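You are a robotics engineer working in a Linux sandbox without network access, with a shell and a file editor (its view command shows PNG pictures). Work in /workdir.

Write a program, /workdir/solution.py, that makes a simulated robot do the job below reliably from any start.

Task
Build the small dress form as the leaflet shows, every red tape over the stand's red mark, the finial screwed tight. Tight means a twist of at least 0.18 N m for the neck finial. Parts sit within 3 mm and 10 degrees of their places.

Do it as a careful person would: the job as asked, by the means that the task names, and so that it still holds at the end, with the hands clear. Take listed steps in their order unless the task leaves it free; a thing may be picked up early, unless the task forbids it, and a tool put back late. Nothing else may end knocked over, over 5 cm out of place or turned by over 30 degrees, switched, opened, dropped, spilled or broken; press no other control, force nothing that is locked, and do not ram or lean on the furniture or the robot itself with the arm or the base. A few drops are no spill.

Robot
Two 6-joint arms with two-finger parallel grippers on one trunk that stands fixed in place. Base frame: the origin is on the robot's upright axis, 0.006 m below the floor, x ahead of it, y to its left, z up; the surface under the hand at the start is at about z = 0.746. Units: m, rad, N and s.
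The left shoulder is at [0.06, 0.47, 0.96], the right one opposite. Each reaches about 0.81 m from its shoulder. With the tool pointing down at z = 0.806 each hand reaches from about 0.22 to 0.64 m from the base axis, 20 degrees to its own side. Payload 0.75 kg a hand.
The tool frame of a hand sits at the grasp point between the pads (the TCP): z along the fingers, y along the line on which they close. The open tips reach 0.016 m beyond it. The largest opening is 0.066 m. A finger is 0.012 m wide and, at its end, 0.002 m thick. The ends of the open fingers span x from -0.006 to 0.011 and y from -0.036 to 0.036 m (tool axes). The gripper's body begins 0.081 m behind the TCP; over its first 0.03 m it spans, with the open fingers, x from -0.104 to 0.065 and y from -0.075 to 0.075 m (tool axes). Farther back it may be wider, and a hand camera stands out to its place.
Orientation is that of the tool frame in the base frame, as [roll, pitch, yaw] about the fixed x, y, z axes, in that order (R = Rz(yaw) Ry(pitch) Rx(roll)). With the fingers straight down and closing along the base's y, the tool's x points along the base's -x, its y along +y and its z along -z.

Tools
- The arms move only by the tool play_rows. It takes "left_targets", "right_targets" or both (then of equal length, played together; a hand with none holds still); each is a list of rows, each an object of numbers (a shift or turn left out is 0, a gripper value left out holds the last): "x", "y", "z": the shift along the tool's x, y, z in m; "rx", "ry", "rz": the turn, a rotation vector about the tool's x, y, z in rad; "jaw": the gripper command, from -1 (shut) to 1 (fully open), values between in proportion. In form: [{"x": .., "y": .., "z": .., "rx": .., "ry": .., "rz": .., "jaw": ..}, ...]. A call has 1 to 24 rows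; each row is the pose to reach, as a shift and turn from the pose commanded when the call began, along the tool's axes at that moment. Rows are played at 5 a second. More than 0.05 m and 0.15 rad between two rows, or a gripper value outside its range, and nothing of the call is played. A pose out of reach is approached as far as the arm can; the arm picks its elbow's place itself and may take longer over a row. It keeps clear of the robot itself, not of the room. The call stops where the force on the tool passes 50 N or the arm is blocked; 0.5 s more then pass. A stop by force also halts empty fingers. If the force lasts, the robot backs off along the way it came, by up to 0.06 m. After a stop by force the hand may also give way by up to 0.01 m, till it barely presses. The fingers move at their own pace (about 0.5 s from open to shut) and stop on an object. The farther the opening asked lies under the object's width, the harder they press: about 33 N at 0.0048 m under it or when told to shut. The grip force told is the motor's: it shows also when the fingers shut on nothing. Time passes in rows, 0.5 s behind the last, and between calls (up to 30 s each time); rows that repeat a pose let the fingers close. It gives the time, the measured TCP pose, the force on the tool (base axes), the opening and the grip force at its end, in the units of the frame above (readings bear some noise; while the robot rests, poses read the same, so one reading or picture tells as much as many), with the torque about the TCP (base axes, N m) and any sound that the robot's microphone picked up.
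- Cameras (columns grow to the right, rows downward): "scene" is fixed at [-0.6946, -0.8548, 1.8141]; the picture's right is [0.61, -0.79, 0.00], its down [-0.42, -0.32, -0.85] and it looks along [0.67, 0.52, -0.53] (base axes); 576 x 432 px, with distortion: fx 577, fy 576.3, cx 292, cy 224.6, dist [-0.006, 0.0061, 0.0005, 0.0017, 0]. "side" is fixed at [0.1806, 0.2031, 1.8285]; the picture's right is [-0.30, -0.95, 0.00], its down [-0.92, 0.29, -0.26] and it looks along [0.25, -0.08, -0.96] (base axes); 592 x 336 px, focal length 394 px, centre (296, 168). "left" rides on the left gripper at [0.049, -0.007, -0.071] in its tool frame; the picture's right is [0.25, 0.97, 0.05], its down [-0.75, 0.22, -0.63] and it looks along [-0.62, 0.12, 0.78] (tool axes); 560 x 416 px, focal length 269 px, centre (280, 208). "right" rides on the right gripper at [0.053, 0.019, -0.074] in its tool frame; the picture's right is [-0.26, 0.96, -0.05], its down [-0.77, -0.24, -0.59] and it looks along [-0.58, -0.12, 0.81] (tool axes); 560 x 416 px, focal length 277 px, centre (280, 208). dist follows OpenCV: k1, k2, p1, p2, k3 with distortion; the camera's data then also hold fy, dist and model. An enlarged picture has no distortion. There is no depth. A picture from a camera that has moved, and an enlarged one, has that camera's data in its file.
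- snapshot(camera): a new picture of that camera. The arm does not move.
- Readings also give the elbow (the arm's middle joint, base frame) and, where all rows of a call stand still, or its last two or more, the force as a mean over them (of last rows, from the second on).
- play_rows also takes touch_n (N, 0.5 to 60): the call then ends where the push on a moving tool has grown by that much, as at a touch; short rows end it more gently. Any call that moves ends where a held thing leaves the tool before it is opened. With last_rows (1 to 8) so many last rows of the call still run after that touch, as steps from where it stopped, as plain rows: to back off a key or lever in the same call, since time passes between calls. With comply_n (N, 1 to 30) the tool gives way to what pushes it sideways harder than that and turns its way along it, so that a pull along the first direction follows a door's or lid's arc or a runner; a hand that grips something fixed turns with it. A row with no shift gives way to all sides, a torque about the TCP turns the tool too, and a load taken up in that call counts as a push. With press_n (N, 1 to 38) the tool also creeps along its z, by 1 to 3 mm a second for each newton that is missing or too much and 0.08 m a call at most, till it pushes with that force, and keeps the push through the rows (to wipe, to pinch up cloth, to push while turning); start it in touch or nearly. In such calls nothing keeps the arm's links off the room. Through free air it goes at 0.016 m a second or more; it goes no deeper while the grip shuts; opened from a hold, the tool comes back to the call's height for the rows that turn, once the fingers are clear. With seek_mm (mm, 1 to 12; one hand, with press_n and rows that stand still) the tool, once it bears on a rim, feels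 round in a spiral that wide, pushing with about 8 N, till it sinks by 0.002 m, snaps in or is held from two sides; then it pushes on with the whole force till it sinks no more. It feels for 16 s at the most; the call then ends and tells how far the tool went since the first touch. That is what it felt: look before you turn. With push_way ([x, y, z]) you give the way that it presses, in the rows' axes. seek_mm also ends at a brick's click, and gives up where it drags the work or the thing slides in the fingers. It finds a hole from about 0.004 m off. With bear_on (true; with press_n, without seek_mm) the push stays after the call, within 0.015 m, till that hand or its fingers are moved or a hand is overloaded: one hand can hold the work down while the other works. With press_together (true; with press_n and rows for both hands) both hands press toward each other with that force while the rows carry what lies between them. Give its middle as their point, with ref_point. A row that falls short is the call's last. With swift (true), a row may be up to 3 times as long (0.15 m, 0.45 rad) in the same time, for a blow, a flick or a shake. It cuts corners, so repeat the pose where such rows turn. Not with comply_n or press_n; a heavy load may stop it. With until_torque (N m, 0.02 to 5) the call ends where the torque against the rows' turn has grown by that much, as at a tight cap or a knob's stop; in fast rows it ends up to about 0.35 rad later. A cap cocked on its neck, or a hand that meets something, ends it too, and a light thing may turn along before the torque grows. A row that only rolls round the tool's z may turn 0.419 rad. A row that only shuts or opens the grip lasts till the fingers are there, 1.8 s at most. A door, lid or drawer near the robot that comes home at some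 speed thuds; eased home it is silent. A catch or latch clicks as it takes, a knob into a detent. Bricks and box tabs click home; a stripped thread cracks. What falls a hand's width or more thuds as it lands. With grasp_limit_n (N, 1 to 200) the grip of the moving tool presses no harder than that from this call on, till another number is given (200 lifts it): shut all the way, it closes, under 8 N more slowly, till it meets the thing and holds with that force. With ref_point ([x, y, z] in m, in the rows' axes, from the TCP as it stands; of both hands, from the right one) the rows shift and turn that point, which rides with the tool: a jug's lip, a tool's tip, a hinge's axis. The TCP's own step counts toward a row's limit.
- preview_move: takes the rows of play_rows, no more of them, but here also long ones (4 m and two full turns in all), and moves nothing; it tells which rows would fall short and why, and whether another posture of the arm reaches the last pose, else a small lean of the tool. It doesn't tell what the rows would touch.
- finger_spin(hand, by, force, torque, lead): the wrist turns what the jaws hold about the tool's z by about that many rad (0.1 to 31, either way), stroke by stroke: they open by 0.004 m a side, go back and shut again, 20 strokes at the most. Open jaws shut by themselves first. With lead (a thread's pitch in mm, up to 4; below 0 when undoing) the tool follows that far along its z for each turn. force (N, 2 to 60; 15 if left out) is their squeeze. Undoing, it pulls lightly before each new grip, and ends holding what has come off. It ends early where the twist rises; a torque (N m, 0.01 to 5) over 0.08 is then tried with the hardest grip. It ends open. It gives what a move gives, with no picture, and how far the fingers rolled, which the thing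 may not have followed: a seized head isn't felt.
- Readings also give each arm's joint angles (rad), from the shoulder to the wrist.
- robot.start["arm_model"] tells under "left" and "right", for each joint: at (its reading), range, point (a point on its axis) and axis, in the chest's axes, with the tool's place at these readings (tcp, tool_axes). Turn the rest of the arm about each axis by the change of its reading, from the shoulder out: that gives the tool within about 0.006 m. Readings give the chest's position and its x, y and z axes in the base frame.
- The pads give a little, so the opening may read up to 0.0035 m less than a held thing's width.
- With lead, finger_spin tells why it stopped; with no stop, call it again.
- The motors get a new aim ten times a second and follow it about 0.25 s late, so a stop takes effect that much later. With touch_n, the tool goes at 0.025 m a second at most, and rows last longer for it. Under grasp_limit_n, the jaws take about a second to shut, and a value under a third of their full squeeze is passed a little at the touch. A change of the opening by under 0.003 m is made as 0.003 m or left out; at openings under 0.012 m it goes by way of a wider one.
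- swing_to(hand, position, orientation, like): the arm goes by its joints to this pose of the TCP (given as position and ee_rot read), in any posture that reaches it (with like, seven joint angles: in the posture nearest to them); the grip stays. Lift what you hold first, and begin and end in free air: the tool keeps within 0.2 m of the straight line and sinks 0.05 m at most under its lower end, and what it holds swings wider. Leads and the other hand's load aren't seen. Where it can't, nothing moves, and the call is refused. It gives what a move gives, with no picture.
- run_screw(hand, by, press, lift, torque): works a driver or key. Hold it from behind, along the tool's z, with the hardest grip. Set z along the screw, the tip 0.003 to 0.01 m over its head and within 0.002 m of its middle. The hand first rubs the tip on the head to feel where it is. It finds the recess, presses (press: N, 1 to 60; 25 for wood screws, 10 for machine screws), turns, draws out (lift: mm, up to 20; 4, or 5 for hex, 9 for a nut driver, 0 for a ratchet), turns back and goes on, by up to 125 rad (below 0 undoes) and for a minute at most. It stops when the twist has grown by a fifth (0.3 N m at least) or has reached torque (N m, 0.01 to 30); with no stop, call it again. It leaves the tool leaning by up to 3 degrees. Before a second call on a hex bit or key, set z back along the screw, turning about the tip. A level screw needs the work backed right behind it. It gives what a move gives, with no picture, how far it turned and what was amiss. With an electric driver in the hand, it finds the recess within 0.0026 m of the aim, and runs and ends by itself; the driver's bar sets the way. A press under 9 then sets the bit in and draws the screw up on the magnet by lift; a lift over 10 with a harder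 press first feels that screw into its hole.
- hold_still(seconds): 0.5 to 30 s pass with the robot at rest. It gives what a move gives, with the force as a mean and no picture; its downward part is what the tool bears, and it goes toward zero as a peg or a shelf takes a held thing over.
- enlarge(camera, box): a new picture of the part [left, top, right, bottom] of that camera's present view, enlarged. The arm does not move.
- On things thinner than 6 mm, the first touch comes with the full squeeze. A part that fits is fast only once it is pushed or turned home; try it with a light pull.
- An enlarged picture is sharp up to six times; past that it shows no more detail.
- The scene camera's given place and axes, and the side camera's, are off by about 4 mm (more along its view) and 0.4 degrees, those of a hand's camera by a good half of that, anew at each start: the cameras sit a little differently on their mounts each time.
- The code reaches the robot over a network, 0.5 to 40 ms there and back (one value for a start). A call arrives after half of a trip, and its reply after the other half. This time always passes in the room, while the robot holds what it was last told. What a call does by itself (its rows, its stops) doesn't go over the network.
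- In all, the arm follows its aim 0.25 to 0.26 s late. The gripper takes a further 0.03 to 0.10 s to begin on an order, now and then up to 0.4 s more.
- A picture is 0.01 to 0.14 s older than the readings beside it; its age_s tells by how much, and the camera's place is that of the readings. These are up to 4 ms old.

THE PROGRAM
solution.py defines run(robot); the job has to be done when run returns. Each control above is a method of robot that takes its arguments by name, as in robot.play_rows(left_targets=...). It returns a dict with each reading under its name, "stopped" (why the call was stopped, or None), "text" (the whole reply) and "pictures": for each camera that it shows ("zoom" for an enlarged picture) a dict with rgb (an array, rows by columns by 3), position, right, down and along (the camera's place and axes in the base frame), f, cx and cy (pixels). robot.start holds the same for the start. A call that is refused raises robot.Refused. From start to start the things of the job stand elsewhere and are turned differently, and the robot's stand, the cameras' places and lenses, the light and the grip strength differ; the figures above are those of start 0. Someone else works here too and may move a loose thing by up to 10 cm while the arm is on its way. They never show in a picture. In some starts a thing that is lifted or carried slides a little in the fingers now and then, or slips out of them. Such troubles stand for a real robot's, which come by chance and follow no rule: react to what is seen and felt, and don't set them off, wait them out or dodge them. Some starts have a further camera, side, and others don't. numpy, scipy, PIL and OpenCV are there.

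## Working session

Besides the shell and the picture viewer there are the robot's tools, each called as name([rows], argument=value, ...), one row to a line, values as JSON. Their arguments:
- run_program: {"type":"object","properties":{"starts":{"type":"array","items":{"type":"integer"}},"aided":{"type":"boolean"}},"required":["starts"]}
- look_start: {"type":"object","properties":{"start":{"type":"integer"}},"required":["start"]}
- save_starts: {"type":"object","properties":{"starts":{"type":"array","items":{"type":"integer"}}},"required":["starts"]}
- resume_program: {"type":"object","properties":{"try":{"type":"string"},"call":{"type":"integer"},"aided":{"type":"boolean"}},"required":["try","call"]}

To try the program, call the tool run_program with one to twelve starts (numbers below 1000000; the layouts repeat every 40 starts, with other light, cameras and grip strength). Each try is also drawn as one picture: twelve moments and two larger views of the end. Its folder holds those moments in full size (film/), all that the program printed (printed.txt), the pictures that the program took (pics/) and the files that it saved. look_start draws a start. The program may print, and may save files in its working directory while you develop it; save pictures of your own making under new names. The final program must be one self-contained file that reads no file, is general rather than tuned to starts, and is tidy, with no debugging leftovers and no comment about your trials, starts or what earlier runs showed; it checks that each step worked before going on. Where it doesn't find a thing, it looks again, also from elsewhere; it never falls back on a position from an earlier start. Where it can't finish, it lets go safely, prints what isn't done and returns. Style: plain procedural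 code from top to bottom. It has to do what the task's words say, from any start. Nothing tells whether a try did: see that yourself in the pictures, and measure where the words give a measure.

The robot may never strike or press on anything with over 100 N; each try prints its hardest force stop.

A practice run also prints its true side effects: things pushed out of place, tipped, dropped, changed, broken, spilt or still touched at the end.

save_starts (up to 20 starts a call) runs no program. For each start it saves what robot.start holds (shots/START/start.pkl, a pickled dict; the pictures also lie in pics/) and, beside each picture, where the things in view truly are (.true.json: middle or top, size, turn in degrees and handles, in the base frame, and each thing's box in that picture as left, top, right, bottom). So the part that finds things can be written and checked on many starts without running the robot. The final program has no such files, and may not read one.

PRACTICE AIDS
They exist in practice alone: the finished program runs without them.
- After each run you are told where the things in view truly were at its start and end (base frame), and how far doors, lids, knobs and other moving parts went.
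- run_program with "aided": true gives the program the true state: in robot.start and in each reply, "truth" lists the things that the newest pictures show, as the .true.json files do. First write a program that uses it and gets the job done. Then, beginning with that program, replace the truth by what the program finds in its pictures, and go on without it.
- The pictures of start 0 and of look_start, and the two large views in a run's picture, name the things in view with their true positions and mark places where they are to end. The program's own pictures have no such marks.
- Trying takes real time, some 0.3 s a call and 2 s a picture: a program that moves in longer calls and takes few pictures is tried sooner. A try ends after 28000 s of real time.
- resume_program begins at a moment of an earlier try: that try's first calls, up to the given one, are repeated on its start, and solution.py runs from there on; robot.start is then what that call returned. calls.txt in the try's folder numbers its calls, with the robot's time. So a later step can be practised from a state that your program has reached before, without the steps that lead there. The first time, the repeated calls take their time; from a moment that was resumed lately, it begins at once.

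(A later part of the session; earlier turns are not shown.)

```bash
cd /workdir && cat src/40_edges.py src/45_table.py src/50_calib.py src/55_map.py
```

```text
# ---------------------------------------------------------------- fitting a shape to a picture

def build_mesh(shape):
    """Rings of points round the part's axis, and the edges between its facets with both facets' normals."""
    rows = np.array([r + r[1:] * 2 if len(r) == 2 else r for r in shape["rows"]], float) / 1000
    angle = np.arange(72) * np.pi / 36
    c, s = np.cos(angle), np.sin(angle)
    rings = []
    for k, (z, a, front, back) in enumerate(rows):
        n = 200 if k in shape.get("square", ()) else shape.get("power", 2)
        r = (abs(c) ** n + abs(s) ** n) ** (-1 / n)
        rings.append(np.c_[a * r * c, np.where(s < 0, front, back) * r * s, np.full(72, z)])
    V = np.array(rings)
    W = np.roll(V, -1, 1)
    cap = np.tile(UP, (1, 72, 1))
    N = np.concatenate([-cap, unit(np.cross(W[1:] - V[:-1], V[1:] - W[:-1])), cap])
    pairs = ((V, V[:-1]), (W, V[1:]), (N[:-1], np.roll(N[1:-1], 1, 1)), (N[1:], N[1:-1]))
    edges = [np.concatenate([a.reshape(-1, 3), b.reshape(-1, 3)]) for a, b in pairs]
    return dict(shape, rows=rows, V=V, N=N, edges=edges, height=rows[-1, 0], radius=rows[:, 1].max(),
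                marks=surface_marks(shape, V, N))


def on_wall(V, N, z, column):
    """Points and normals of the side wall at heights z, in the given columns of the mesh."""
    levels = V[:, 0, 2]
    k = np.clip(np.searchsorted(levels, z) - 1, 0, len(levels) - 2)
    t = ((z - levels[k]) / (levels[k + 1] - levels[k]))[:, None]
    return V[k, column] * (1 - t) + V[k + 1, column] * t, unit(N[k + 1, column] + N[k + 1, column - 1])


def along_polygon(corners, steps):
    corners = np.array(corners, float)
    side = np.roll(corners, -1, 0) - corners
    t = np.linspace(0.2, 0.8, steps)[None, :, None]
    return (corners[:, None] + t * side[:, None]).reshape(-1, 3), np.repeat(unit(side), steps, 0)


def surface_marks(shape, V, N):
    """Lines drawn on a part, as rows of: point, direction, two normals that must face the camera, kind."""
    marks = []
    top, columns = V[-1, 0, 2], np.arange(0, 72, 2)

    def add(points, directions, first, second, kind):
        first, second = np.broadcast_to(first, points.shape), np.broadcast_to(second, points.shape)
        marks.append(np.c_[points, unit(directions), first, second, np.full(len(points), kind)])

    for level, z, way in ((-1, top, 1), (0, 0.0, -1)):
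        if "hole" in shape:
            ring, h = V[level], shape["hole"] / 1000
            add(ring[columns], way * (ring[columns + 1] - ring[columns - 1]), way * UP, N[level - way, columns], RIM)
            add(*along_polygon([(h, h, z), (-h, h, z), (-h, -h, z), (h, -h, z)][::way], 6), way * UP, way * UP, HOLE)
        if "bore" in shape:
            out = unit(V[0, ::3] * [1, 1, 0])
            add(out * shape["bore"] / 1000 + z * UP, way * np.cross(UP, out), way * UP, way * UP, HOLE)
    if "band" in shape:
        points, normals = on_wall(V, N, np.full(36, shape["band"] / 1000), columns)
        sideways = unit(np.cross(UP, normals))
        add(points + BAND_PROUD * normals, sideways, normals, unit(np.cross(sideways, V[-1, columns] - points)), BAND)
    if "hole" in shape:
        points, normals = on_wall(V, N, np.linspace(0.1, 0.92, 12) * top, np.full(12, 54))
        add(points + TAPE_PROUD * normals, np.cross(normals, [1, 0, 0]), normals, N[-2, 54], TAPE)
    if "diamond" in shape:
        far, near, half, mid, z0, z1, z2 = np.array(shape["diamond"]) / 1000
        add(*along_polygon([(0, -far, z0), (half, -mid, z1), (0, -near, z2), (-half, -mid, z1)], 6), UP, UP, DIAMOND)
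    return np.concatenate(marks) if marks else np.zeros((0, 13))


MESH = {name: build_mesh(shape) for name, shape in SHAPES.items()}


def project(view, points):
    """Pixels and depths of points given in the base frame."""
    local = (np.asarray(points) - view["T"][:3, 3]) @ view["T"][:3, :3]
    return local[..., :2] / np.maximum(local[..., 2:], 0.005) * view["f"] + view["c"], local[..., 2]


def inside(view, uv, border=0):
    h, w = view["rgb"].shape[:2]
    return (uv[..., 0] >= border) & (uv[..., 1] >= border) & (uv[..., 0] <= w - 1 - border) & (uv[..., 1] <= h - 1 - border)


def lookup(image, uv):
    h, w = image.shape[:2]
    return image[np.clip(np.rint(uv[..., 1]), 0, h - 1).astype(int), np.clip(np.rint(uv[..., 0]), 0, w - 1).astype(int)]


def fill_hull(mask, uv):
    if len(uv) > 2:
        cv2.fillConvexPoly(mask, cv2.convexHull((np.clip(uv, -2e4, 2e4) * 8).astype(np.int32)), 1, shift=3)


def silhouette(view, name, T, scale):
    uv, depth = project(view, carry(T, MESH[name]["V"] * scale))
    mask = np.zeros(view["rgb"].shape[:2], np.uint8)
    for k in range(len(uv) - 1):
        fill_hull(mask, uv[k:k + 2][depth[k:k + 2] > 0.005])
    return mask


def expected_edges(view, name, T, scale):
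    """Points of the part where the picture should show an edge or a line, with their normals in the picture."""
    mesh = MESH[name]
    eye = carry(inverse(T), view["T"][:3, 3]) / scale
    A, B, first, second = mesh["edges"]
    d1, d2 = ((eye - A) * first).sum(1), ((eye - A) * second).sum(1)
    k = np.flatnonzero(d1 * d2 < 0)
    length = np.r_[0, np.cumsum(norm(unit(A[k] - eye) - unit(B[k] - eye)))]
    where = np.interp(np.linspace(0.002, 0.998, mesh.get("samples", 110)) * length[-1], length, np.arange(len(length)))
    k = k[where.astype(int)]
    points = A[k] + (where % 1)[:, None] * (B[k] - A[k])
    normals = first[k] * abs(d2[k, None]) + second[k] * abs(d1[k, None])
    marks = mesh["marks"]
    ray = unit(eye - marks[:, :3])
    facing = np.minimum((ray * marks[:, 6:9]).sum(1), (ray * marks[:, 9:12]).sum(1)) > 0.22
    kinds = np.r_[np.full(len(points), OUTLINE), marks[facing, 12]].astype(int)
    points = np.r_[points, marks[facing, :3]]
    normals = np.r_[normals, np.cross(marks[facing, 3:6], ray[facing])]
    normals = unit((normals @ T[:3, :3].T @ view["T"][:3, :3])[:, :2])
    uv, depth = project(view, carry(T, points * scale))
    outer = (kinds != OUTLINE) | (lookup(silhouette(view, name, T, scale), uv + 2 * normals) == 0) | ~inside(view, uv, 3)
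    return [a[outer & (depth > 0.015)] for a in (points, uv, normals, kinds)]


def visible(view, uv):
    return inside(view, uv, 3) & ~lookup(view["hidden"], uv)


def share_shown(view, name, edges):
    """How much of a part, or of the stand's foot, the picture can show."""
    counted = edges[0][:, 2] < (0.02 if name == "stand" else 1)
    return visible(view, edges[1][counted]).sum() / max(counted.sum(), 1)


def find_edges(view, uv, normals, kinds, reach):
    """For each expected edge: how far along its normal the picture shows it, and how clearly."""
    pitch = max(0.5, reach / 14)
    t = np.arange(-20, 21) * pitch
    profile = 0
    for side in (-1.2, 0, 1.2):
        at = (uv + side * normals[:, ::-1] * [1, -1])[:, None] + t[None, :, None] * normals[:, None]
        profile = profile + cv2.remap(view["rgb"], at.astype(np.float32), None, cv2.INTER_LINEAR, borderMode=cv2.BORDER_REPLICATE) / 3
    blur = max(1.0, 0.9 / pitch)
    level = ndimage.gaussian_filter1d(profile, 3 * blur, axis=1) + 25
    slope = ndimage.gaussian_filter1d(profile, blur, axis=1, order=1) * 3 * blur
    rise = slope / level
    brighter, redder, bluer = rise.mean(2), rise[..., 0] - rise[..., 1], rise[..., 2] - rise[..., 1]
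    wide = max(blur, view["px_per_mm"] * 0.6 / pitch)
    dip = (ndimage.gaussian_filter1d(profile, wide, axis=1, order=2) / level).mean(2) * 2 * wide ** 2
    wide = max(blur, view["px_per_mm"] * 1.5 / pitch)
    red = (profile[..., 0] - profile[..., 1]) / (profile[..., 0] + profile[..., 1] + 30)
    streak = -ndimage.gaussian_filter1d(red, wide, axis=1, order=2, mode="nearest") * 2 * wide ** 2 * (wide < 7)
    outline = np.sqrt((0.3 * brighter) ** 2 + np.minimum(redder, 0.3 * redder) ** 2 * 4 + (0.5 * bluer) ** 2)
    strength = np.choose(kinds[:, None], [outline, bluer - redder, 0.5 * brighter, dip, streak, -0.5 * redder])
    peak = (strength >= np.roll(strength, 1, 1)) & (strength >= np.roll(strength, -1, 1)) & (abs(t) <= reach)
    merit = np.sqrt(np.clip(strength, 0, 0.5)) * np.exp(-0.7 * (t / reach) ** 2) * peak
    rows, best = np.arange(len(uv)), np.clip(merit.argmax(1), 3, len(t) - 4)
    clear = np.where(merit[rows, best] > 0, strength[rows, best], 0)
    sharp = np.where(np.isin(kinds, (BAND, TAPE))[:, None], strength, norm(slope))
    best = best + np.stack([sharp[rows, best + d] for d in (-1, 0, 1)]).argmax(0) - 1
    a, b, c = (sharp[rows, best + d] for d in (-1, 0, 1))
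    offset = t[best] + pitch * np.clip(0.5 * (a - c) / np.minimum(a - 2 * b + c, -1e-9), -1, 1)
    return offset, np.clip((clear - 0.04) / 0.08, 0, 1)


def edge_jacobian(view, T, points, normals):
    """Pixels that each edge moves along its normal for a twist of the part."""
    R = view["T"][:3, :3]
    local = (points - view["T"][:3, 3]) @ R
    pull = np.c_[normals, -(normals * local[:, :2]).sum(1) / local[:, 2]] * (view["f"] / local[:, 2:]) @ R.T
    return np.c_[pull, np.cross(points - T[:3, 3], pull)]


def fit_shape(view, name, start, scale, spread, reach_mm):
    """Moves the part from `start` till its edges lie on the picture's. spread: how far it may go, as a twist."""
    T = start
    middle = carry(T, UP * min(MESH[name]["height"] / 2, 0.025))
    view["px_per_mm"] = view["f"] / max(project(view, middle)[1], 0.03) / 1000
    fine = max(0.5, 0.12 * view["px_per_mm"])
    reach = max(reach_mm * view["px_per_mm"], 5 * fine)
    prior = np.diag(1 / np.array(spread, float) ** 2)
    reaches = [reach * 0.6 ** k for k in range(12) if reach * 0.6 ** k > 5 * fine]
    for reach in reaches[:1] + reaches + [5 * fine] * 2:
        edges = expected_edges(view, name, T, scale)
        shown = visible(view, edges[1])
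        if shown.sum() < 15:
            return None
        points, uv, normals, kinds = (a[shown] for a in edges)
        offset, clear = find_edges(view, uv, normals, kinds, reach)
        target, sigma = (uv * normals).sum(1) + offset, max(reach / 4, fine)
        for softness in (3, 1.5, 1):
            placed = carry(T, points * scale)
            miss = target - (project(view, placed)[0] * normals).sum(1)
            J = edge_jacobian(view, T, placed, normals)
            weight = clear / (1 + (miss / (sigma * softness)) ** 2) ** 2 / (2 * sigma) ** 2
            info = J.T @ (J * weight[:, None])
            T = nudged(T, np.linalg.solve(info + prior, J.T @ (weight * miss) - prior @ twist_between(start, T)))
    match = clear * np.exp(-0.5 * (miss / (1.8 * fine)) ** 2)
    return dict(name=name, T=T, info=info, score=match[kinds != TAPE].mean(), share=share_shown(view, name, edges), scale=scale,
                edges=(points, normals, target, kinds, match))


def edge_responses(view, shrink, border):
    """For eight directions: how clearly the shrunk picture shows an edge across that direction."""
    small = cv2.resize(view["rgb"], None, fx=1 / shrink, fy=1 / shrink, interpolation=cv2.INTER_AREA)
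    light = np.log(cv2.GaussianBlur(small, (0, 0), 0.6) + 25) @ np.float32([[0.12, 1, 0], [0.12, -1, -0.5], [0.12, 0, 0.5]])
    slope = cv2.Sobel(light, cv2.CV_32F, 1, 0) + 1j * cv2.Sobel(light, cv2.CV_32F, 0, 1)
    doubled = (slope ** 2).sum(2)
    clear = np.clip((np.sqrt(abs(doubled)) - 0.06) / 0.2, 0, 1)
    hidden = cv2.resize(view["hidden"].astype(np.uint8), small.shape[1::-1]) > 0
    maps = []
    for k in range(8):
        match = (clear * np.cos(np.angle(doubled) / 2 - k * np.pi / 8) ** 8).astype(np.float32)
        match = 0.3 * match + 0.7 * cv2.dilate(match, cv2.getStructuringElement(cv2.MORPH_CROSS, (3, 3)))
        maps.append(np.pad(np.where(hidden, 0.35, match), border, constant_values=0.35))
    return np.array(maps, np.float32)


def search_shapes(view, guesses, scale, radius, zooms=(1.0,)):
    """Slides each guess (name, pose) over the picture by up to `radius`. Gives (score, name, pose), the best first."""
    eye, distance = view["T"][:3, 3], project(view, guesses[0][1][:3, 3])[1]
    cell = max(0.0009, min(MESH[name]["radius"] for name, _ in guesses) / 30)
    shrink = max(1.0, cell * view["f"] / distance)
    reach = int(radius * view["f"] / distance / shrink) + 1
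    maps = edge_responses(view, shrink, 2 * reach + 1)
    windows = np.lib.stride_tricks.sliding_window_view(maps, (2 * reach + 1,) * 2, axis=(1, 2))
    results = []
    for name, T in guesses:
        _, uv, normals, kinds = expected_edges(view, name, T, scale)
        uv, normals = uv[kinds != TAPE], normals[kinds != TAPE]
        way = np.rint(np.arctan2(normals[:, 1], normals[:, 0]) * 8 / np.pi).astype(int) % 8
        middle = carry(T, UP * min(MESH[name]["height"] / 2, 0.02))
        centre, depth = project(view, middle)
        best = (0, name, T)
        for zoom in zooms if len(uv) > 15 else ():
            at = np.rint((centre + (uv - centre) * zoom + 0.5) / shrink - 0.5).astype(int) + reach + 1
            at = np.clip(at, 0, np.array(windows.shape[2:0:-1]) - 1)
            _, score, _, where = cv2.minMaxLoc(windows[way, at[:, 1], at[:, 0]].mean(0))
            if score > best[0]:
                ray = np.r_[(centre + (np.array(where) - reach) * shrink - view["c"]) / view["f"], 1]
                best = (score, name, shifted(T, eye + view["T"][:3, :3] @ ray * depth / zoom - middle))
        results.append(best)
    return sorted(results, key=lambda r: -r[0])

# ---------------------------------------------------------------- telling things from the table

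def finger_mask(view, tool, opening):
    mask = np.zeros(view["rgb"].shape[:2], np.uint8)
    for side in (-1, 1):
        uv, depth = project(view, carry(tool, (FINGER + [0, opening / 2, 0]) * [1, side, 1]))
        for k in range(len(FINGER) - 1):
            fill_hull(mask, uv[k:k + 2].reshape(-1, 2))
    return cv2.distanceTransform(1 - mask, cv2.DIST_L2, 3) < 0.03 * view["f"]


def on_level(view, uv, z):
    """Where the rays through these pixels meet the height z; far off for rays that don't."""
    ray = np.concatenate([(uv - view["c"]) / view["f"], np.ones(uv.shape[:-1] + (1,))], -1) @ view["T"][:3, :3].T
    return view["T"][:3, 3] + ray * (z - view["T"][2, 3]) / np.minimum(ray[..., 2:], -1e-3)


def pixel_grid(view):
    return np.indices(view["rgb"].shape[:2])[::-1].transpose(1, 2, 0)


def tint(view):
    """Redness and blueness against green, which shadows leave nearly as they are."""
    light = np.log(cv2.GaussianBlur(view["rgb"], (0, 0), 1.0) + 8)
    return light[..., ::2] - light[..., 1:2]


def common_tints(tints):
    count = np.histogram2d(*tints.T, 120, [(-1.2, 1.2)] * 2)[0]
    count = ndimage.gaussian_filter(count, 1.2)
    peaks = np.argwhere((count == ndimage.maximum_filter(count, 5)) & (count > 0.15 * count.max()))
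    return sorted(((peaks + 0.5) * 0.02 - 1.2).tolist(), key=lambda t: t[0] + 0.3 * t[1])


def table_tint(views, table_z):
    """The greenest of the colours that are common in the work space."""
    tints = []
    for view in views:
        at = on_level(view, pixel_grid(view), table_z)
        near = (norm((at[..., :2] - [0.4, 0]) / [0.2, 0.38]) < 1) & ~view["hidden"] & (view["rgb"][..., 1] > 55)
        tints.append(tint(view)[near])
    return np.array(common_tints(np.concatenate(tints))[0])


def like_tint(view, colour):
    """Mask of the pixels that show a bare top of about this tint."""
    tints, green = tint(view), cv2.GaussianBlur(view["rgb"][..., 1], (0, 0), 1.0)
    usable = ~view["hidden"] & (view["rgb"][..., 0] < 245)
    for width in (0.09, 0.06):
        near = (norm(tints - colour) < width) & usable & (green > 55)
        if near.sum() < 1500:
            return np.zeros(green.shape, bool)
        colour = np.median(tints[near], 0)
    shade = green / np.median(green[near])
    mask = (norm((tints - colour) / [0.07, 0.1]) < 1) & (shade > 0.35) & (shade < 1.6) & usable
    labels, _ = ndimage.label(ndimage.binary_opening(mask))
    return (labels > 0) & (np.bincount(labels.ravel())[labels] > 400)


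def blobs(view, colour, table_z):
    """Patches of a part's size that stand out from the bare table, or that are redder than what is round them."""
    spokes = rot_z(circle(24))[:, :2, 0]
    found = []
    for ground in (view["bare"], cv2.GaussianBlur(tint(view)[..., 0], (0, 0), 1.5) < colour[0] + 0.19):
        depth = cv2.distanceTransform(np.pad(~ground & ~view["hidden"], 1).astype(np.uint8), cv2.DIST_L2, 5)[1:-1, 1:-1]
        smooth = cv2.GaussianBlur(depth, (0, 0), 3)
        peaks = np.argwhere((smooth == ndimage.maximum_filter(smooth, 7)) & (depth > 4))[:, ::-1]
        for uv in peaks[np.argsort(-lookup(depth, peaks))]:
            place = on_level(view, uv, table_z + 0.016)
            pixel, size = project(view, place)[1] / view["f"], lookup(depth, uv)
            ring = uv + spokes * (1.45 * size + 3)
            free = lookup(ground, ring)
            if 0.008 < size * pixel < 0.08 and pixel < 0.0022 and free.mean() > 0.4 and all(norm(uv - b["uv"]) > 1.3 * b["size"] for b in found):
                shade = np.median(lookup(view["rgb"], uv + spokes * size * 0.55)[:, 1]) / np.median(lookup(view["rgb"], ring[free])[:, 1] + 1)
                found.append(dict(uv=uv, size=size, place=place, radius=size * pixel, shade=shade))
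    return found

# ---------------------------------------------------------------- calibrating the arms on what they see

def camera_pose(job, hand, q):
    """Where the hand's camera truly is when the joints read q."""
    return true_pose(job, hand, q) @ nudged(job["mount"][hand], job["model"][MOUNT[hand]])


def sighting_from(view, fit):
    """A fit as a pose in the camera's frame, for a part of scale 1, with the matrix that weighs its errors."""
    local = inverse(view["T"]) @ fit["T"]
    turn = np.kron(np.eye(2), view["T"][:3, :3])
    doubt = np.linalg.inv(turn.T @ fit["info"] @ turn + np.diag([1e2] * 3 + [1.0] * 3))
    doubt[:3, :3] += np.eye(3) * (0.0001 + 0.0004 * norm(local[:3, 3])) ** 2 + np.outer(local[:3, 3], local[:3, 3]) * 0.006 ** 2
    doubt[3:, 3:] += np.eye(3) * 0.01 ** 2 + np.outer(local[:3, 2], local[:3, 2])
    return dict(hand=view["hand"], q=view["q"], name=fit["name"], local=pose(local[:3, :3], local[:3, 3] / fit["scale"]),
                weigh=np.linalg.inv(np.linalg.cholesky(doubt)), score=fit["score"], misfit=0.0)


def sighted_pose(job, sighting):
    local = sighting["local"]
    return camera_pose(job, sighting["hand"], sighting["q"]) @ pose(local[:3, :3], local[:3, 3] * job["model"][SCALE])


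def calibrate(job):
    """Adjusts the model till all sightings of a part that stayed put agree on one upright place on the table."""
    sightings = job["sightings"]
    spots = sorted({s["spot"] for s in sightings})
    places = np.array([np.median([sighted_pose(job, s)[:2, 3] for s in sightings if s["spot"] == spot], 0) for spot in spots])
    size = len(PRIOR) + places.size
    for lenience in (3, 3) if job["calibrated"] else (200, 100, 50, 25, 12, 6, 4, 3, 3):
        info = np.diag(np.r_[1 / PRIOR_SPREAD ** 2, np.ones(places.size)])
        pull = np.r_[(PRIOR - job["model"]) / PRIOR_SPREAD ** 2, np.zeros(places.size)]
        for s in sightings:
            hand, k = s["hand"], spots.index(s["spot"])
            q = s["q"] + job["model"][OFFSETS[hand]]
            camera, T, tool = camera_pose(job, hand, s["q"]), sighted_pose(job, s), forward(hand, q)[:3, :3]
            lever = T[:3, 3] - camera[:3, 3]
            J = np.zeros((6, size))
            J[:, OFFSETS[hand]] = jacobian(hand, q, T[:3, 3])
            J[:, MOUNT[hand]] = np.block([[tool, -cross_matrix(lever) @ tool], [0 * tool, tool]])
            J[:, FOOT[hand]] = np.block([[np.eye(3), -cross_matrix(T[:3, 3] - SHOULDER[hand])], [0 * tool, np.eye(3)]])
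            J[:3, SCALE] = lever / job["model"][SCALE]
            J[[0, 1, 2], [len(PRIOR) + 2 * k, len(PRIOR) + 2 * k + 1, TABLE]] = -1
            weigh = s["weigh"] @ np.kron(np.eye(2), camera[:3, :3].T)
            miss = weigh @ np.r_[T[:3, 3] - np.r_[places[k], job["model"][TABLE]], np.cross(UP, T[:3, 2])]
            s["misfit"], J = norm(miss), weigh @ J
            trust = 1 / (1 + (s["misfit"] / lenience) ** 2) ** 1.5
            info += trust * J.T @ J
            pull -= trust * J.T @ miss
        step = np.linalg.solve(info, pull)
        job["model"] = job["model"] + step[:len(PRIOR)]
        places = places + step[len(PRIOR):].reshape(places.shape)

# ---------------------------------------------------------------- what is in the way

def cell_centres():
    return MAP_CORNER + CELL * np.indices(MAP_CELLS[:2]).transpose(1, 2, 0)


def sample_map(grid, points):
    return ndimage.map_coordinates(grid, np.moveaxis((points[..., :2] - MAP_CORNER) / CELL, -1, 0), order=1, mode="nearest")


def shows(view, mask, points):
    uv, depth = project(view, points)
    return (depth > 0.02) & inside(view, uv) & lookup(mask, uv)


def table_axes(bare):
    """Unit vectors toward the table's back and along it, from the run of its borders."""
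    smooth = ndimage.gaussian_filter(ndimage.binary_fill_holes(bare).astype(float), 3)
    slope = (ndimage.sobel(smooth, 0) + 1j * ndimage.sobel(smooth, 1)) * (cell_centres()[..., 0] > DECK_FRONT + 0.08)
    angles = np.radians(np.arange(-45, 45))
    angle = max(angles, key=lambda a: (abs(slope) * np.exp(12 * (np.cos(4 * (np.angle(slope) - a)) - 1))).sum())
    return rot_z(angle)[:2, :2].T


def build_map(job):
    """Takes for free only the space through which a camera has seen a bare top, and keeps the distance to the rest."""
    z, xy = job["model"][TABLE], cell_centres()
    views = [dict(view, T=camera_pose(job, view["hand"], view["q"])) for view in job["views"]]
    ground = np.dstack([xy, np.full(xy.shape[:2], z)])
    bare = np.any([shows(view, view["bare"], ground) for view in views], 0)
    for name, T in job["places"].items():
        for x, y, radius, _ in posts(job, name, T):
            bare |= norm(xy - [x, y]) < radius + 0.012
    labels, _ = ndimage.label(ndimage.binary_opening(ndimage.binary_closing(bare, np.ones((3, 3))), iterations=2))
    bare = labels == 1 + np.bincount(labels.ravel())[1:].argmax()
    back, along = table_axes(bare)
    depth, width = xy @ back, xy @ along
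    before, behind = depth < depth[bare].min() + 0.025, depth > depth[bare].max() + 0.01
    beside = ~before & ~behind & (width < width[bare].min() + 0.02) & (width > width[bare].min() - 0.4)
    clear = bare | before
    for view in views:
        zone = (sample_map(beside * 1.0, on_level(view, pixel_grid(view), z)) > 0.5) & ~view["hidden"] & (view["rgb"][..., 1] > 80)
        if zone.sum() > 8000:
            view["bare"] = view["bare"] | like_tint(view, common_tints(tint(view)[zone & ~view["bare"]])[0]) & zone
            clear |= shows(view, view["bare"], ground) & beside
    clear = ndimage.binary_closing(clear, np.ones((3, 3))) | (xy[..., 0] < DECK_FRONT + 0.03)
    heights = CELL * np.arange(MAP_CELLS[2])
    solid = ~clear[..., None] & (heights < TALLEST_THING)
    cells = np.argwhere(solid)
    points = np.r_[MAP_CORNER, z] + CELL * cells
    solid[tuple(cells[np.any([shows(view, view["bare"], points) for view in views], 0)].T)] = False
    labels, _ = ndimage.label(solid)
    solid &= np.isin(labels, labels[..., 0])
    solid |= behind[..., None] | (xy[..., :1] < DECK_FRONT) & (z + heights < DECK_TOP)
    for hand in HANDS:
        solid |= (norm(xy - SHOULDER[hand][:2]) < 0.065)[..., None] & (z + heights < SHOULDER[hand][2] + 0.03)
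    job["room"] = (ndimage.distance_transform_edt(~solid) - ndimage.distance_transform_edt(solid) - 0.5 + solid) * CELL
    job["table"] = ndimage.distance_transform_edt(bare & (xy[..., 0] > DECK_FRONT)) * CELL


def part_balls(job, name):
    """Balls that cover a part, in its own frame."""
    mesh = MESH[name]
    across = mesh["rows"][:, 2:].max()
    spread = max(mesh["radius"] - across, 0)
    balls = [(x, 0, z * mesh["height"], across + 0.002) for x in {-spread, spread} for z in (0.25, 0.75)]
    return np.array(balls) * job["model"][SCALE]


def seat(job, name):
    return raised(job["places"]["stand"], SEAT[name] * job["model"][SCALE])


def standing(job):
    """The poses of the things on the table and on the rod."""
    return {**job["places"], **{name: seat(job, name) for name in job["mounted"] if "stand" in job["places"]}}


def posts(job, name, T):
    """Upright cylinders (x, y, radius, top) that cover a thing."""
    top = carry(T, MESH[name]["V"][:, ::9] * job["model"][SCALE])[..., 2].max()
    if name == "stand":
        return {(*T[:2, 3], MESH[name]["radius"] * job["model"][SCALE], T[2, 3] + 0.01), (*T[:2, 3], 0.006, top)}
    return {(*carry(T, ball[:3])[:2].round(4), ball[3] - 0.002, top) for ball in part_balls(job, name)}


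def arm_balls(job, hand, q, jaws, load=None):
    """Centres and radii of balls that cover the arm, with its load (a part's name and its pose in the tool) last."""
    T, elbow, wrist, _ = links(hand, q + job["model"][OFFSETS[hand]])
    finger = FINGER_BALLS + [0, jaws / 2, 0, 0]
    balls = np.r_[HAND_BALLS, finger, finger * [1, -1, 1, 1]]
    if load:
        held = part_balls(job, load[0])
        balls = np.r_[balls, np.c_[carry(load[1], held[:, :3]), held[:, 3]]]
    steps = np.linspace(0.15, 1, 7)[:, None]
    centres = np.concatenate([wrist[..., None, :] * (1 - steps) + elbow[..., None, :] * steps,
                              balls[:, :3] @ np.swapaxes(T[..., :3, :3], -1, -2) + T[..., None, :3, 3]], -2)
    return carry(foot_error(job, hand), centres), np.r_[np.full(len(steps), LINK_RADIUS), balls[:, 3]]


def post_gaps(centres, cylinders):
    gap = np.full(centres.shape[:-1], np.inf)
    for x, y, radius, top in cylinders:
        out, above = np.hypot(centres[..., 0] - x, centres[..., 1] - y) - radius, centres[..., 2] - top
        gap = np.minimum(gap, np.where((out > 0) & (above > 0), np.hypot(out, above), np.maximum(out, above)))
    return gap


def gaps(job, centres, skip=()):
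    """Distance from each point to the nearest thing, the table's top left aside."""
    cylinders = [post for name, T in standing(job).items() if name not in skip for post in posts(job, name, T)]
    cylinders += [(*at[:2], 0.13, job["model"][TABLE] + 1.1 * MESH[name]["height"]) for name, at in job["lost"].items()]
    cells = np.moveaxis((centres - np.r_[MAP_CORNER, job["model"][TABLE]]) / CELL, -1, 0)
    return np.minimum(ndimage.map_coordinates(job["room"], cells, order=1, mode="nearest"), post_gaps(centres, cylinders))


def ball_gaps(job, hand, q, jaws, load=None, skip=()):
    """How far each of the arm's balls keeps from the table and the things, and their radii."""
    centres, radii = arm_balls(job, hand, q, jaws, load)
    return np.minimum(gaps(job, centres, skip), centres[..., 2] - job["model"][TABLE]) - radii, radii


def slack(job, hand, q):
    """How far the arm, with what it holds, would keep from everything, for joint angles of any leading shape."""
    return ball_gaps(job, hand, q, opening(job, hand), job["held"][hand])[0].min(-1)
```

```bash
cd /workdir && cat src/60_move.py src/65_look.py
```

```text
# ---------------------------------------------------------------- moving

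def steps_between(A, B, shift, turn):
    twist = twist_between(A, B)
    count = int(max(norm(twist[:3]) / shift, norm(twist[3:]) / turn)) + 1
    return [nudged(A, twist * (k + 1) / count) for k in range(count)]


def lose(job, name, near):
    """Notes that a thing has to be searched for round a point, and breaks the present step off."""
    job["places"].pop(name, None)
    job["lost"][name] = near
    raise Setback(f"the {name} is not where it should be")


def play(job, hand, aims, jaws=None, **options):
    """Plays the aims as rows. False where the robot stopped short of them."""
    poses = [job["aim"][hand]]
    for aim in aims:
        poses += steps_between(poses[-1], aim, 0.048, 0.145)
    jaw = {} if jaws is None else {"jaw": float(np.clip(2 * jaws / FULL_OPENING - 1, -1, 1))}
    for part in np.array_split(poses[1:], (len(poses) + 22) // 24):
        rows = [dict(zip(("x", "y", "z", "rx", "ry", "rz"), twist_between(np.eye(4), step).tolist()), **jaw)
                for step in inverse(job["aim"][hand]) @ part]
        reply = job["readings"] = job["robot"].play_rows(**{hand + "_targets": rows}, **options)
        short = reply["stopped"] or any("out of reach" in key for key in reply)
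        job["aim"][hand] = read_pose(reply, hand) if short else part[-1]
        if job["held"][hand] and opening(job, hand) < 0.011:
            (name, _), job["held"][hand] = job["held"][hand], None
            lose(job, name, tool_pose(job, hand)[:3, 3])
        if short:
            return False
    return True


def follow(job, hand, path, free=True, **options):
    """Leads the joints along a path. In free air, what they miss at its end trims the next move."""
    aims, last = [], joints(job, hand)
    for q in path:
        T, elbow, wrist, _ = links(hand, q)
        reach = ((T[:3, 3] + elbow + wrist) / 3 - SHOULDER[hand])[:2] @ unit((wrist - SHOULDER[hand])[:2])
        way = job["way"][hand] = np.clip(job["way"][hand] + (q - last) / 0.0015, -1, 1)
        aims.append(forward(hand, q + job["trim"][hand] + np.array([1, reach]) @ (SAG + FRICTION * way)))
        last = q
    if not play(job, hand, aims + aims[-1:], **options):
        return False
    if free:
        job["trim"][hand] = np.clip(0.9 * job["trim"][hand] + 0.6 * (last - joints(job, hand)), -0.03, 0.03)
    return True


def go_straight(job, hand, T, step=0.012, **options):
    poses = np.array(steps_between(tool_pose(job, hand), T, step, 8 * step))
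    return follow(job, hand, joints_for(job, hand, poses), **options)


def settle(job, hand, T, tolerance):
    """Creeps up on a pose close by till the readings agree with it."""
    for _ in range(8):
        miss = twist_between(tool_pose(job, hand), T)
        if norm(miss * [1, 1, 0.6, 0.04, 0.04, 0.04]) < tolerance:
            return True
        if not follow(job, hand, [joints_for(job, hand, T)]):
            return False
    return norm(miss[:3]) < 3 * tolerance


def set_jaws(job, hand, width):
    play(job, hand, [job["aim"][hand]], jaws=width)


def joint_line(a, b, step):
    return np.linspace(a, b, int(norm((b - a) * LEVERS) / step) + 2)[1:]


def find_way(job, hand, goal):
    """Corners of a short way to the goal that keeps off everything, or None. Ways are checked only when they are the shortest."""
    ends = np.array([joints(job, hand), goal])
    tools = forward(hand, ends)
    stops = [backward(hand, raised(backed(tools, back), up)) for back in (0, 0.06, 0.14) for up in (0.03, 0.1, 0.2, 0.3)]
    spread = job["random"].normal(0, [0.5, 0.5, 0.4, 0.4, 0.4, 0.4], (100, 6)) - [0, 0.4, 0, 0, 0, 0]
    stops = np.concatenate(stops + [[HOME], np.linspace(*ends, 100) + spread])
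    stops = np.r_[ends, stops[(joint_room(stops) > 0) & (slack(job, hand, stops) > 0.01)]]
    cost = norm((stops[:, None] - stops) * LEVERS) + 0.02
    at_ends, checked = slack(job, hand, ends) - 0.004, set()
    while True:
        length, before = dijkstra(cost, indices=1, return_predecessors=True)
        if np.isinf(length[0]):
            return None
        way = [0]
        while way[-1] != 1:
            way.append(before[way[-1]])
        for a, b in sorted(set(zip(way, way[1:])) - checked):
            line = joint_line(stops[a], stops[b], 0.01)
            needed = np.minimum(0.025, (at_ends + 0.15 * norm((line[:, None] - ends) * LEVERS)).min(1))
            if (slack(job, hand, line) < needed).any():
                cost[a, b] = cost[b, a] = np.inf
                break
            checked.add((a, b))
        else:
            return stops[way]


def go(job, hand, goal):
    """Takes the arm to these joint angles, round whatever is in the way."""
    way = find_way(job, hand, goal)
    return way is not None and follow(job, hand, np.concatenate([joint_line(a, b, 0.024) for a, b in zip(way, way[1:])]))


def park(job, hand):
    """Folds the arm at its own side, with its camera on the table. The closing swing makes its aim known exactly."""
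    if not go(job, hand, HOME) and not go(job, hand, HOME):
        raise Setback(f"the {hand} arm cannot fold away")
    aim = job["aim"][hand]
    job["readings"] = job["robot"].swing_to(hand=hand, position=aim[:3, 3].tolist(), like=np.insert(HOME, 2, 0).tolist(),
                                            orientation=Rotation.from_matrix(aim[:3, :3]).as_euler("xyz").tolist())


def use(job, hand):
    """Gives the work space to this hand."""
    if norm((joints(job, OTHER[hand]) - HOME) * LEVERS) > 0.05:
        park(job, OTHER[hand])


def travel(job, hand, T):
    use(job, hand)
    if not go(job, hand, joints_for(job, hand, T)):
        raise Setback(f"the {hand} hand finds no free way")


def rise(job, hand):
    """Lifts the hand straight up above everything, leaning it outward where the arm needs that."""
    T = tool_pose(job, hand)
    outward = unit(np.cross(T[:3, 3] - SHOULDER[hand], UP))
    goals = np.array([nudged(T, np.r_[UP * (SURVEY_HEIGHT - 0.02 - T[2, 3]), outward * lean]) for lean in np.arange(0, 0.8, 0.05)])
    go_straight(job, hand, goals[np.argmax(joint_room(joints_for(job, hand, goals)) > 0)], 0.02, free=False, jaws=FULL_OPENING)


# ---------------------------------------------------------------- looking

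def picture_pose(picture):
    axes = np.c_[picture["right"], picture["down"], picture["along"]]
    return pose(Rotation.from_matrix(axes).as_matrix(), picture["position"])


def view_of(job, hand, picture, q):
    """The picture as seen from where the hand is at joint angles q, with a mask of what the fingers hide."""
    view = dict(rgb=picture["rgb"].astype(np.float32), f=picture["f"], c=np.array([picture["cx"], picture["cy"]]) - 0.5,
                hand=hand, q=q, T=camera_pose(job, hand, q))
    return dict(view, hidden=finger_mask(view, true_pose(job, hand, q), opening(job, hand)))


def blank_view(job, hand):
    """The camera's present field of view, without a new picture."""
    return view_of(job, hand, job["lens"][hand], joints(job, hand))


def look(job, hand, at=None, reach=0.0):
    """A new picture by the hand's camera; with `at`, enlarged on what lies within `reach` of that point."""
    if at is None:
        picture = job["robot"].snapshot(camera=hand)["pictures"][hand]
    else:
        whole = blank_view(job, hand)
        (uv, depth), size = project(whole, at), np.array(whole["rgb"].shape[1::-1])
        half = size * np.clip(reach * whole["f"] / max(depth, 0.02) / size[1], 0.085, 0.49)
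        uv = np.clip(uv, half, size - 1 - half)
        picture = job["robot"].enlarge(camera=hand, box=np.r_[uv - half, uv + half].astype(int).tolist())["pictures"]["zoom"]
    return view_of(job, hand, picture, backward(hand, picture_pose(picture) @ inverse(job["mount"][hand])))


def screened(job, view, name, T):
    """The view with a mask of all that may hide a thing at T: nearer things, held parts, the other arm and the robot's deck."""
    eye = view["T"][:3, 3]
    things = [(other, P) for other, P in standing(job).items() if other != name and norm(P[:3, 3] - eye) < norm(T[:3, 3] - eye)]
    things += [(job["held"][hand][0], held_pose(job, hand)) for hand in HANDS if job["held"][hand]]
    mask = np.uint8((on_level(view, pixel_grid(view), DECK_TOP)[..., 0] < DECK_FRONT) & (eye[2] > DECK_TOP))
    for other, P in things:
        mask |= silhouette(view, other, P, job["model"][SCALE])
    hand = OTHER[view["hand"]]
    centres, radii = arm_balls(job, hand, joints(job, hand), opening(job, hand))
    for uv, depth, radius in zip(*project(view, centres), radii):
        if depth > 0.05:
            cv2.circle(mask, uv.astype(int).tolist(), int(1.2 * radius * view["f"] / depth), 1, -1)
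    return dict(view, hidden=view["hidden"] | (cv2.dilate(mask, np.ones((7, 7), np.uint8)) > 0))


def best_fit(job, view, guesses, radius, share):
    """The guess (name, pose) that fits best within `radius` of its place, if it fits well and that share of it shows."""
    scale = job["model"][SCALE]
    zooms = (0.96, 1, 1.04) if job["calibrated"] else np.exp(np.arange(-3, 4) * 0.05)
    fits = [fit_shape(view, name, T, scale, LOOSE_FIT, 2.5) for _, name, T in search_shapes(view, guesses, scale, radius, zooms)[:5]]
    fit = max(filter(None, fits), key=lambda fit: fit["score"], default=None)
    return fit if fit and fit["score"] > (0.78 if fit["name"] == "finial" else 0.66) and fit["share"] > share else None


def ways_round(job, name, T):
    """The poses in which the part has nearly the same outline, and how much speaks for each."""
    poses = spun(T, circle(LOOK_ALIKES[name]))
    return poses, np.interp(yaw_of(poses), circle(144), job["votes"][name], period=2 * np.pi)


def way_round_known(job, name):
    votes = np.sort(ways_round(job, name, job["places"][name])[1])
    return votes[-1] > 0.3 or (votes[:-1] < -0.25).all()


def note(job, view, fit):
    """Takes in a fit of a thing that stands on the table: which way its red mark faces, its place, and the sighting."""
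    name, known = fit["name"], job["places"].get(fit["name"])
    if known is None or job["calibrated"] and norm(known[:2, 3] - fit["T"][:2, 3]) > 0.007:
        job["moves"][name] += 1
        job["votes"][name] = np.zeros(144)
    for T in spun(fit["T"], circle(LOOK_ALIKES[name])):
        _, uv, normals, kinds = expected_edges(view, name, T, fit["scale"])
        mark = np.isin(kinds, (TAPE, DIAMOND)) & visible(view, uv)
        if mark.sum() >= (12 if name == "stand" else 5):
            vote = find_edges(view, uv[mark], normals[mark], kinds[mark], max(3, 4 * view["px_per_mm"]))[1].mean() - 0.4
            job["votes"][name] += vote * (abs(wrap(circle(144) - yaw_of(T))) <= min(0.3, np.pi / LOOK_ALIKES[name]))
    poses, votes = ways_round(job, name, fit["T"])
    if votes.max() > votes[0]:
        fit = fit_shape(view, name, poses[votes.argmax()], fit["scale"], LOOSE_FIT, 4) or fit
    job["sightings"].append(dict(sighting_from(view, fit), spot=(name, job["moves"][name])))
    if job["calibrated"]:
        calibrate(job)
    job["places"][name] = on_table(job, sighted_pose(job, job["sightings"][-1]))
    job["lost"].pop(name, None)


def on_table(job, T):
    return pose(rot_z(yaw_of(T)), np.r_[T[:2, 3], job["model"][TABLE]])


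def scan(job, hand, names):
    """Looks closely at each patch in the camera's view that may be one of these things."""
    view = look(job, hand)
    if not job["calibrated"]:
        job["tint"][hand] = table_tint([v for v in job["views"] if v["hand"] == hand] + [view], job["model"][TABLE])
    view["bare"] = like_tint(view, job["tint"][hand])
    job["views"].append(view)
    for blob in blobs(view, job["tint"][hand], job["model"][TABLE]):
        radius, foot = blob["radius"], np.r_[blob["place"][:2], job["model"][TABLE]]
        guesses = [(name, pose(rot_z(yaw), foot)) for name in names for yaw in circle(24)[:SEARCH_TURNS[name]]
                   if (radius < 0.025 if MESH[name]["radius"] < 0.02 else radius > 0.017)]
        if guesses and all(norm(T[:2, 3] - foot[:2]) > 0.025 for name, T in job["places"].items() if name not in names):
            close = look(job, hand, blob["place"], 0.085 if blob["shade"] < 0.9 and radius > 0.022 else 0.058 if radius > 0.02 else 0.04)
            fit = best_fit(job, close, guesses, 0.012 + 0.6 * radius, 0.65)
            if fit:
                note(job, close, fit)


def look_for(job, hand, name, T):
    """Looks from where the hand is for a thing near the pose T. Gives the view, and the fit if there is one."""
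    view = look(job, hand, carry(T, UP * min(MESH[name]["height"] / 2, 0.02)), 0.018 + 1.1 * MESH[name]["radius"])
    view = screened(job, view, name, T)
    turns = circle(1 if name == "stand" else LOOK_ALIKES[name])
    return view, best_fit(job, view, [(name, P) for P in spun(T, turns)], 0.012, 0.45)


def in_plain_view(job, view, name, T):
    return share_shown(view, name, expected_edges(view, name, T, job["model"][SCALE])) > 0.6


def confirm(job, hand, name):
    """Measures a thing's place anew from where the hand is. False if it isn't there, None if the place is hidden."""
    view, fit = look_for(job, hand, name, job["places"][name])
    if fit:
        note(job, view, fit)
        return True
    return False if in_plain_view(job, view, name, job["places"][name]) else None


def go_and_see(job, target, hands=HANDS, facing=np.zeros(3), skip=()):
    """Takes a hand to a new clear view of the target, from the side `facing` if it can. Gives the hand, or None."""
    rng, options = job["random"], []
    for hand in hands:
        R = pointing(rng.uniform(-np.pi, np.pi, 3000), rng.uniform(0.8, 2.8, 3000), rng.normal(0, 0.8, 3000))
        clear = rng.choice([(-0.7, -0.45, 1), (0.7, -0.45, 1)] if job["held"][hand] else [(0, -0.3, 1)], 3000)
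        ray = np.einsum("nij,nj->ni", R @ job["mount"][hand][:3, :3], unit(clear))
        eye = target - ray * rng.uniform(0.32 if job["held"][hand] else 0.18, 0.45, (3000, 1))
        q = joints_for(job, hand, pose(R, eye - R @ job["mount"][hand][:3, 3]))
        q, eye, ray = (a[(joint_room(q) > 0.03) & (ray[:, 2] < -0.45)] for a in (q, eye, ray))
        blocked = gaps(job, target + (eye - target)[:, None] * np.linspace(0.2, 1, 15)[:, None], skip).min(1) < 0.015
        stale = sum(np.exp(-norm(eye - before) / 0.12) for before in job["viewpoints"][-4:])
        cost = 0.3 * norm((q - joints(job, hand)) * LEVERS) + 3 * norm(eye - target) - 2 * ray @ -facing + abs(ray[:, 2] + 0.8) + blocked + 2 * stale
        free = slack(job, hand, q) > 0.035
        options += [(c, hand, a, e) for c, a, e in zip(cost[free], q[free], eye[free])]
    for _, hand, q, eye in sorted(options, key=lambda option: option[0])[:5]:
        use(job, hand)
        if go(job, hand, q):
            job["viewpoints"].append(eye)
            return hand
    return None


def find(job, name):
    """Searches the table for a thing: round the place where it was last, then wherever it was looked at least."""
    near = job["lost"].get(name)
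    taken = job["mounted"] + [held[0] for held in job["held"].values() if held]
    cells = cell_centres()[ndimage.binary_dilation(ndimage.binary_fill_holes(job["table"] > 0), iterations=2)]
    cells = np.c_[cells, np.full(len(cells), job["model"][TABLE] + 0.015)]
    interest = 1 + 3.0 * (gaps(job, cells) < 0) if near is None else 0.03 + np.exp(-(norm(cells[:, :2] - near[:2]) / 0.12) ** 2)
    for _ in range(16):
        targets = job["random"].choice(cells, 150)
        covered = np.exp(-(norm(targets[:, None] - cells) / 0.1) ** 2)
        best = (covered @ interest).argmax()
        interest = interest * (1 - 0.75 * covered[best])
        hand = go_and_see(job, targets[best])
        if hand:
            scan(job, hand, [other for other in THINGS if other not in job["places"] and other not in taken])
        if name in job["places"]:
            return
    raise RuntimeError(f"the {name} cannot be found")


def make_sure_of(job, name):
    """Looks at a thing from further sides till it is clear where its red mark is."""
    for attempt in range(8):
        if way_round_known(job, name):
            return
        poses, votes = ways_round(job, name, job["places"][name])
        facing = -poses[np.argsort(-votes)[attempt % 2]][:3, 1]
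        hand = go_and_see(job, poses[0][:3, 3] + 0.015 * UP, facing=facing, skip=(name,))
        if hand and confirm(job, hand, name) is False and attempt % 3 == 2:
            lose(job, name, poses[0][:3, 3])
    raise Setback(f"the red mark of the {name} cannot be seen")


def measure_stand(job, hand):
    """Measures the stand's place with this hand's camera, till two views agree on it."""
    before, seen = job["places"]["stand"][:3, 3], []
    job["moves"]["stand"] += 1
    for attempt in range(7):
        if go_and_see(job, before + 0.015 * UP, [hand], skip=["stand"]) and confirm(job, hand, "stand"):
            seen += [job["places"]["stand"][:3, 3]] * bool(job["sightings"][-1]["score"] > 0.8)
        if len(seen) > 1 and norm(seen[-1] - seen[:-1]).min() < 0.0015 or attempt > 2 and not seen:
            break
    if not seen:
        lose(job, "stand", before)
    job["places"]["stand"] = pose(job["places"]["stand"][:3, :3], np.median(seen, 0))
    job["measured"] = hand


def stand_has_moved(job, hand):
    """Whether the other hand's camera misses the stand at its place."""
    T = job["places"]["stand"]
    view, fit = look_for(job, OTHER[hand], "stand", T)
    return norm(np.cross(fit["T"][:3, 3] - T[:3, 3], unit(T[:3, 3] - view["T"][:3, 3]))) > 0.009 if fit else in_plain_view(job, view, "stand", T)


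def is_seated(job, hand, name):
    """Whether the part is seen on its seat: from where the hand is, or else from elsewhere."""
    T = seat(job, name)
    for attempt in range(4):
        if attempt == 0 or go_and_see(job, T[:3, 3] + 0.015 * UP, [hand], skip=THINGS):
            fit = look_for(job, hand, name, T)[1]
            if fit and norm((fit["T"][:3, 3] - T[:3, 3]) / [0.01, 0.01, 0.0035]) < 1:
                return True
    return False


def survey(job):
    """Looks the table over with both hands, calibrates the arms on what they see, and maps what is in the way."""
    for hand in HANDS:
        for x, y, heading, dip in SURVEY:
            T = pose(pointing(np.radians(heading) * SIDE[hand], np.radians(dip)), [x, y * SIDE[hand], SURVEY_HEIGHT])
            if go(job, hand, backward(hand, T)):
                scan(job, hand, THINGS)
        park(job, hand)
    if len(job["sightings"]) < 6:
        raise RuntimeError("the parts cannot be made out")
    calibrate(job)
    job["calibrated"], job["places"] = True, {}
    job["sightings"] = [s for s in job["sightings"] if s["misfit"] < 8]
    for sighting in sorted(job["sightings"], key=lambda s: s["score"] - 0.05 * s["misfit"]):
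        job["places"][sighting["name"]] = on_table(job, sighted_pose(job, sighting))
    build_map(job)
    for name in THINGS:
        if name not in job["places"]:
            find(job, name)
            build_map(job)
```

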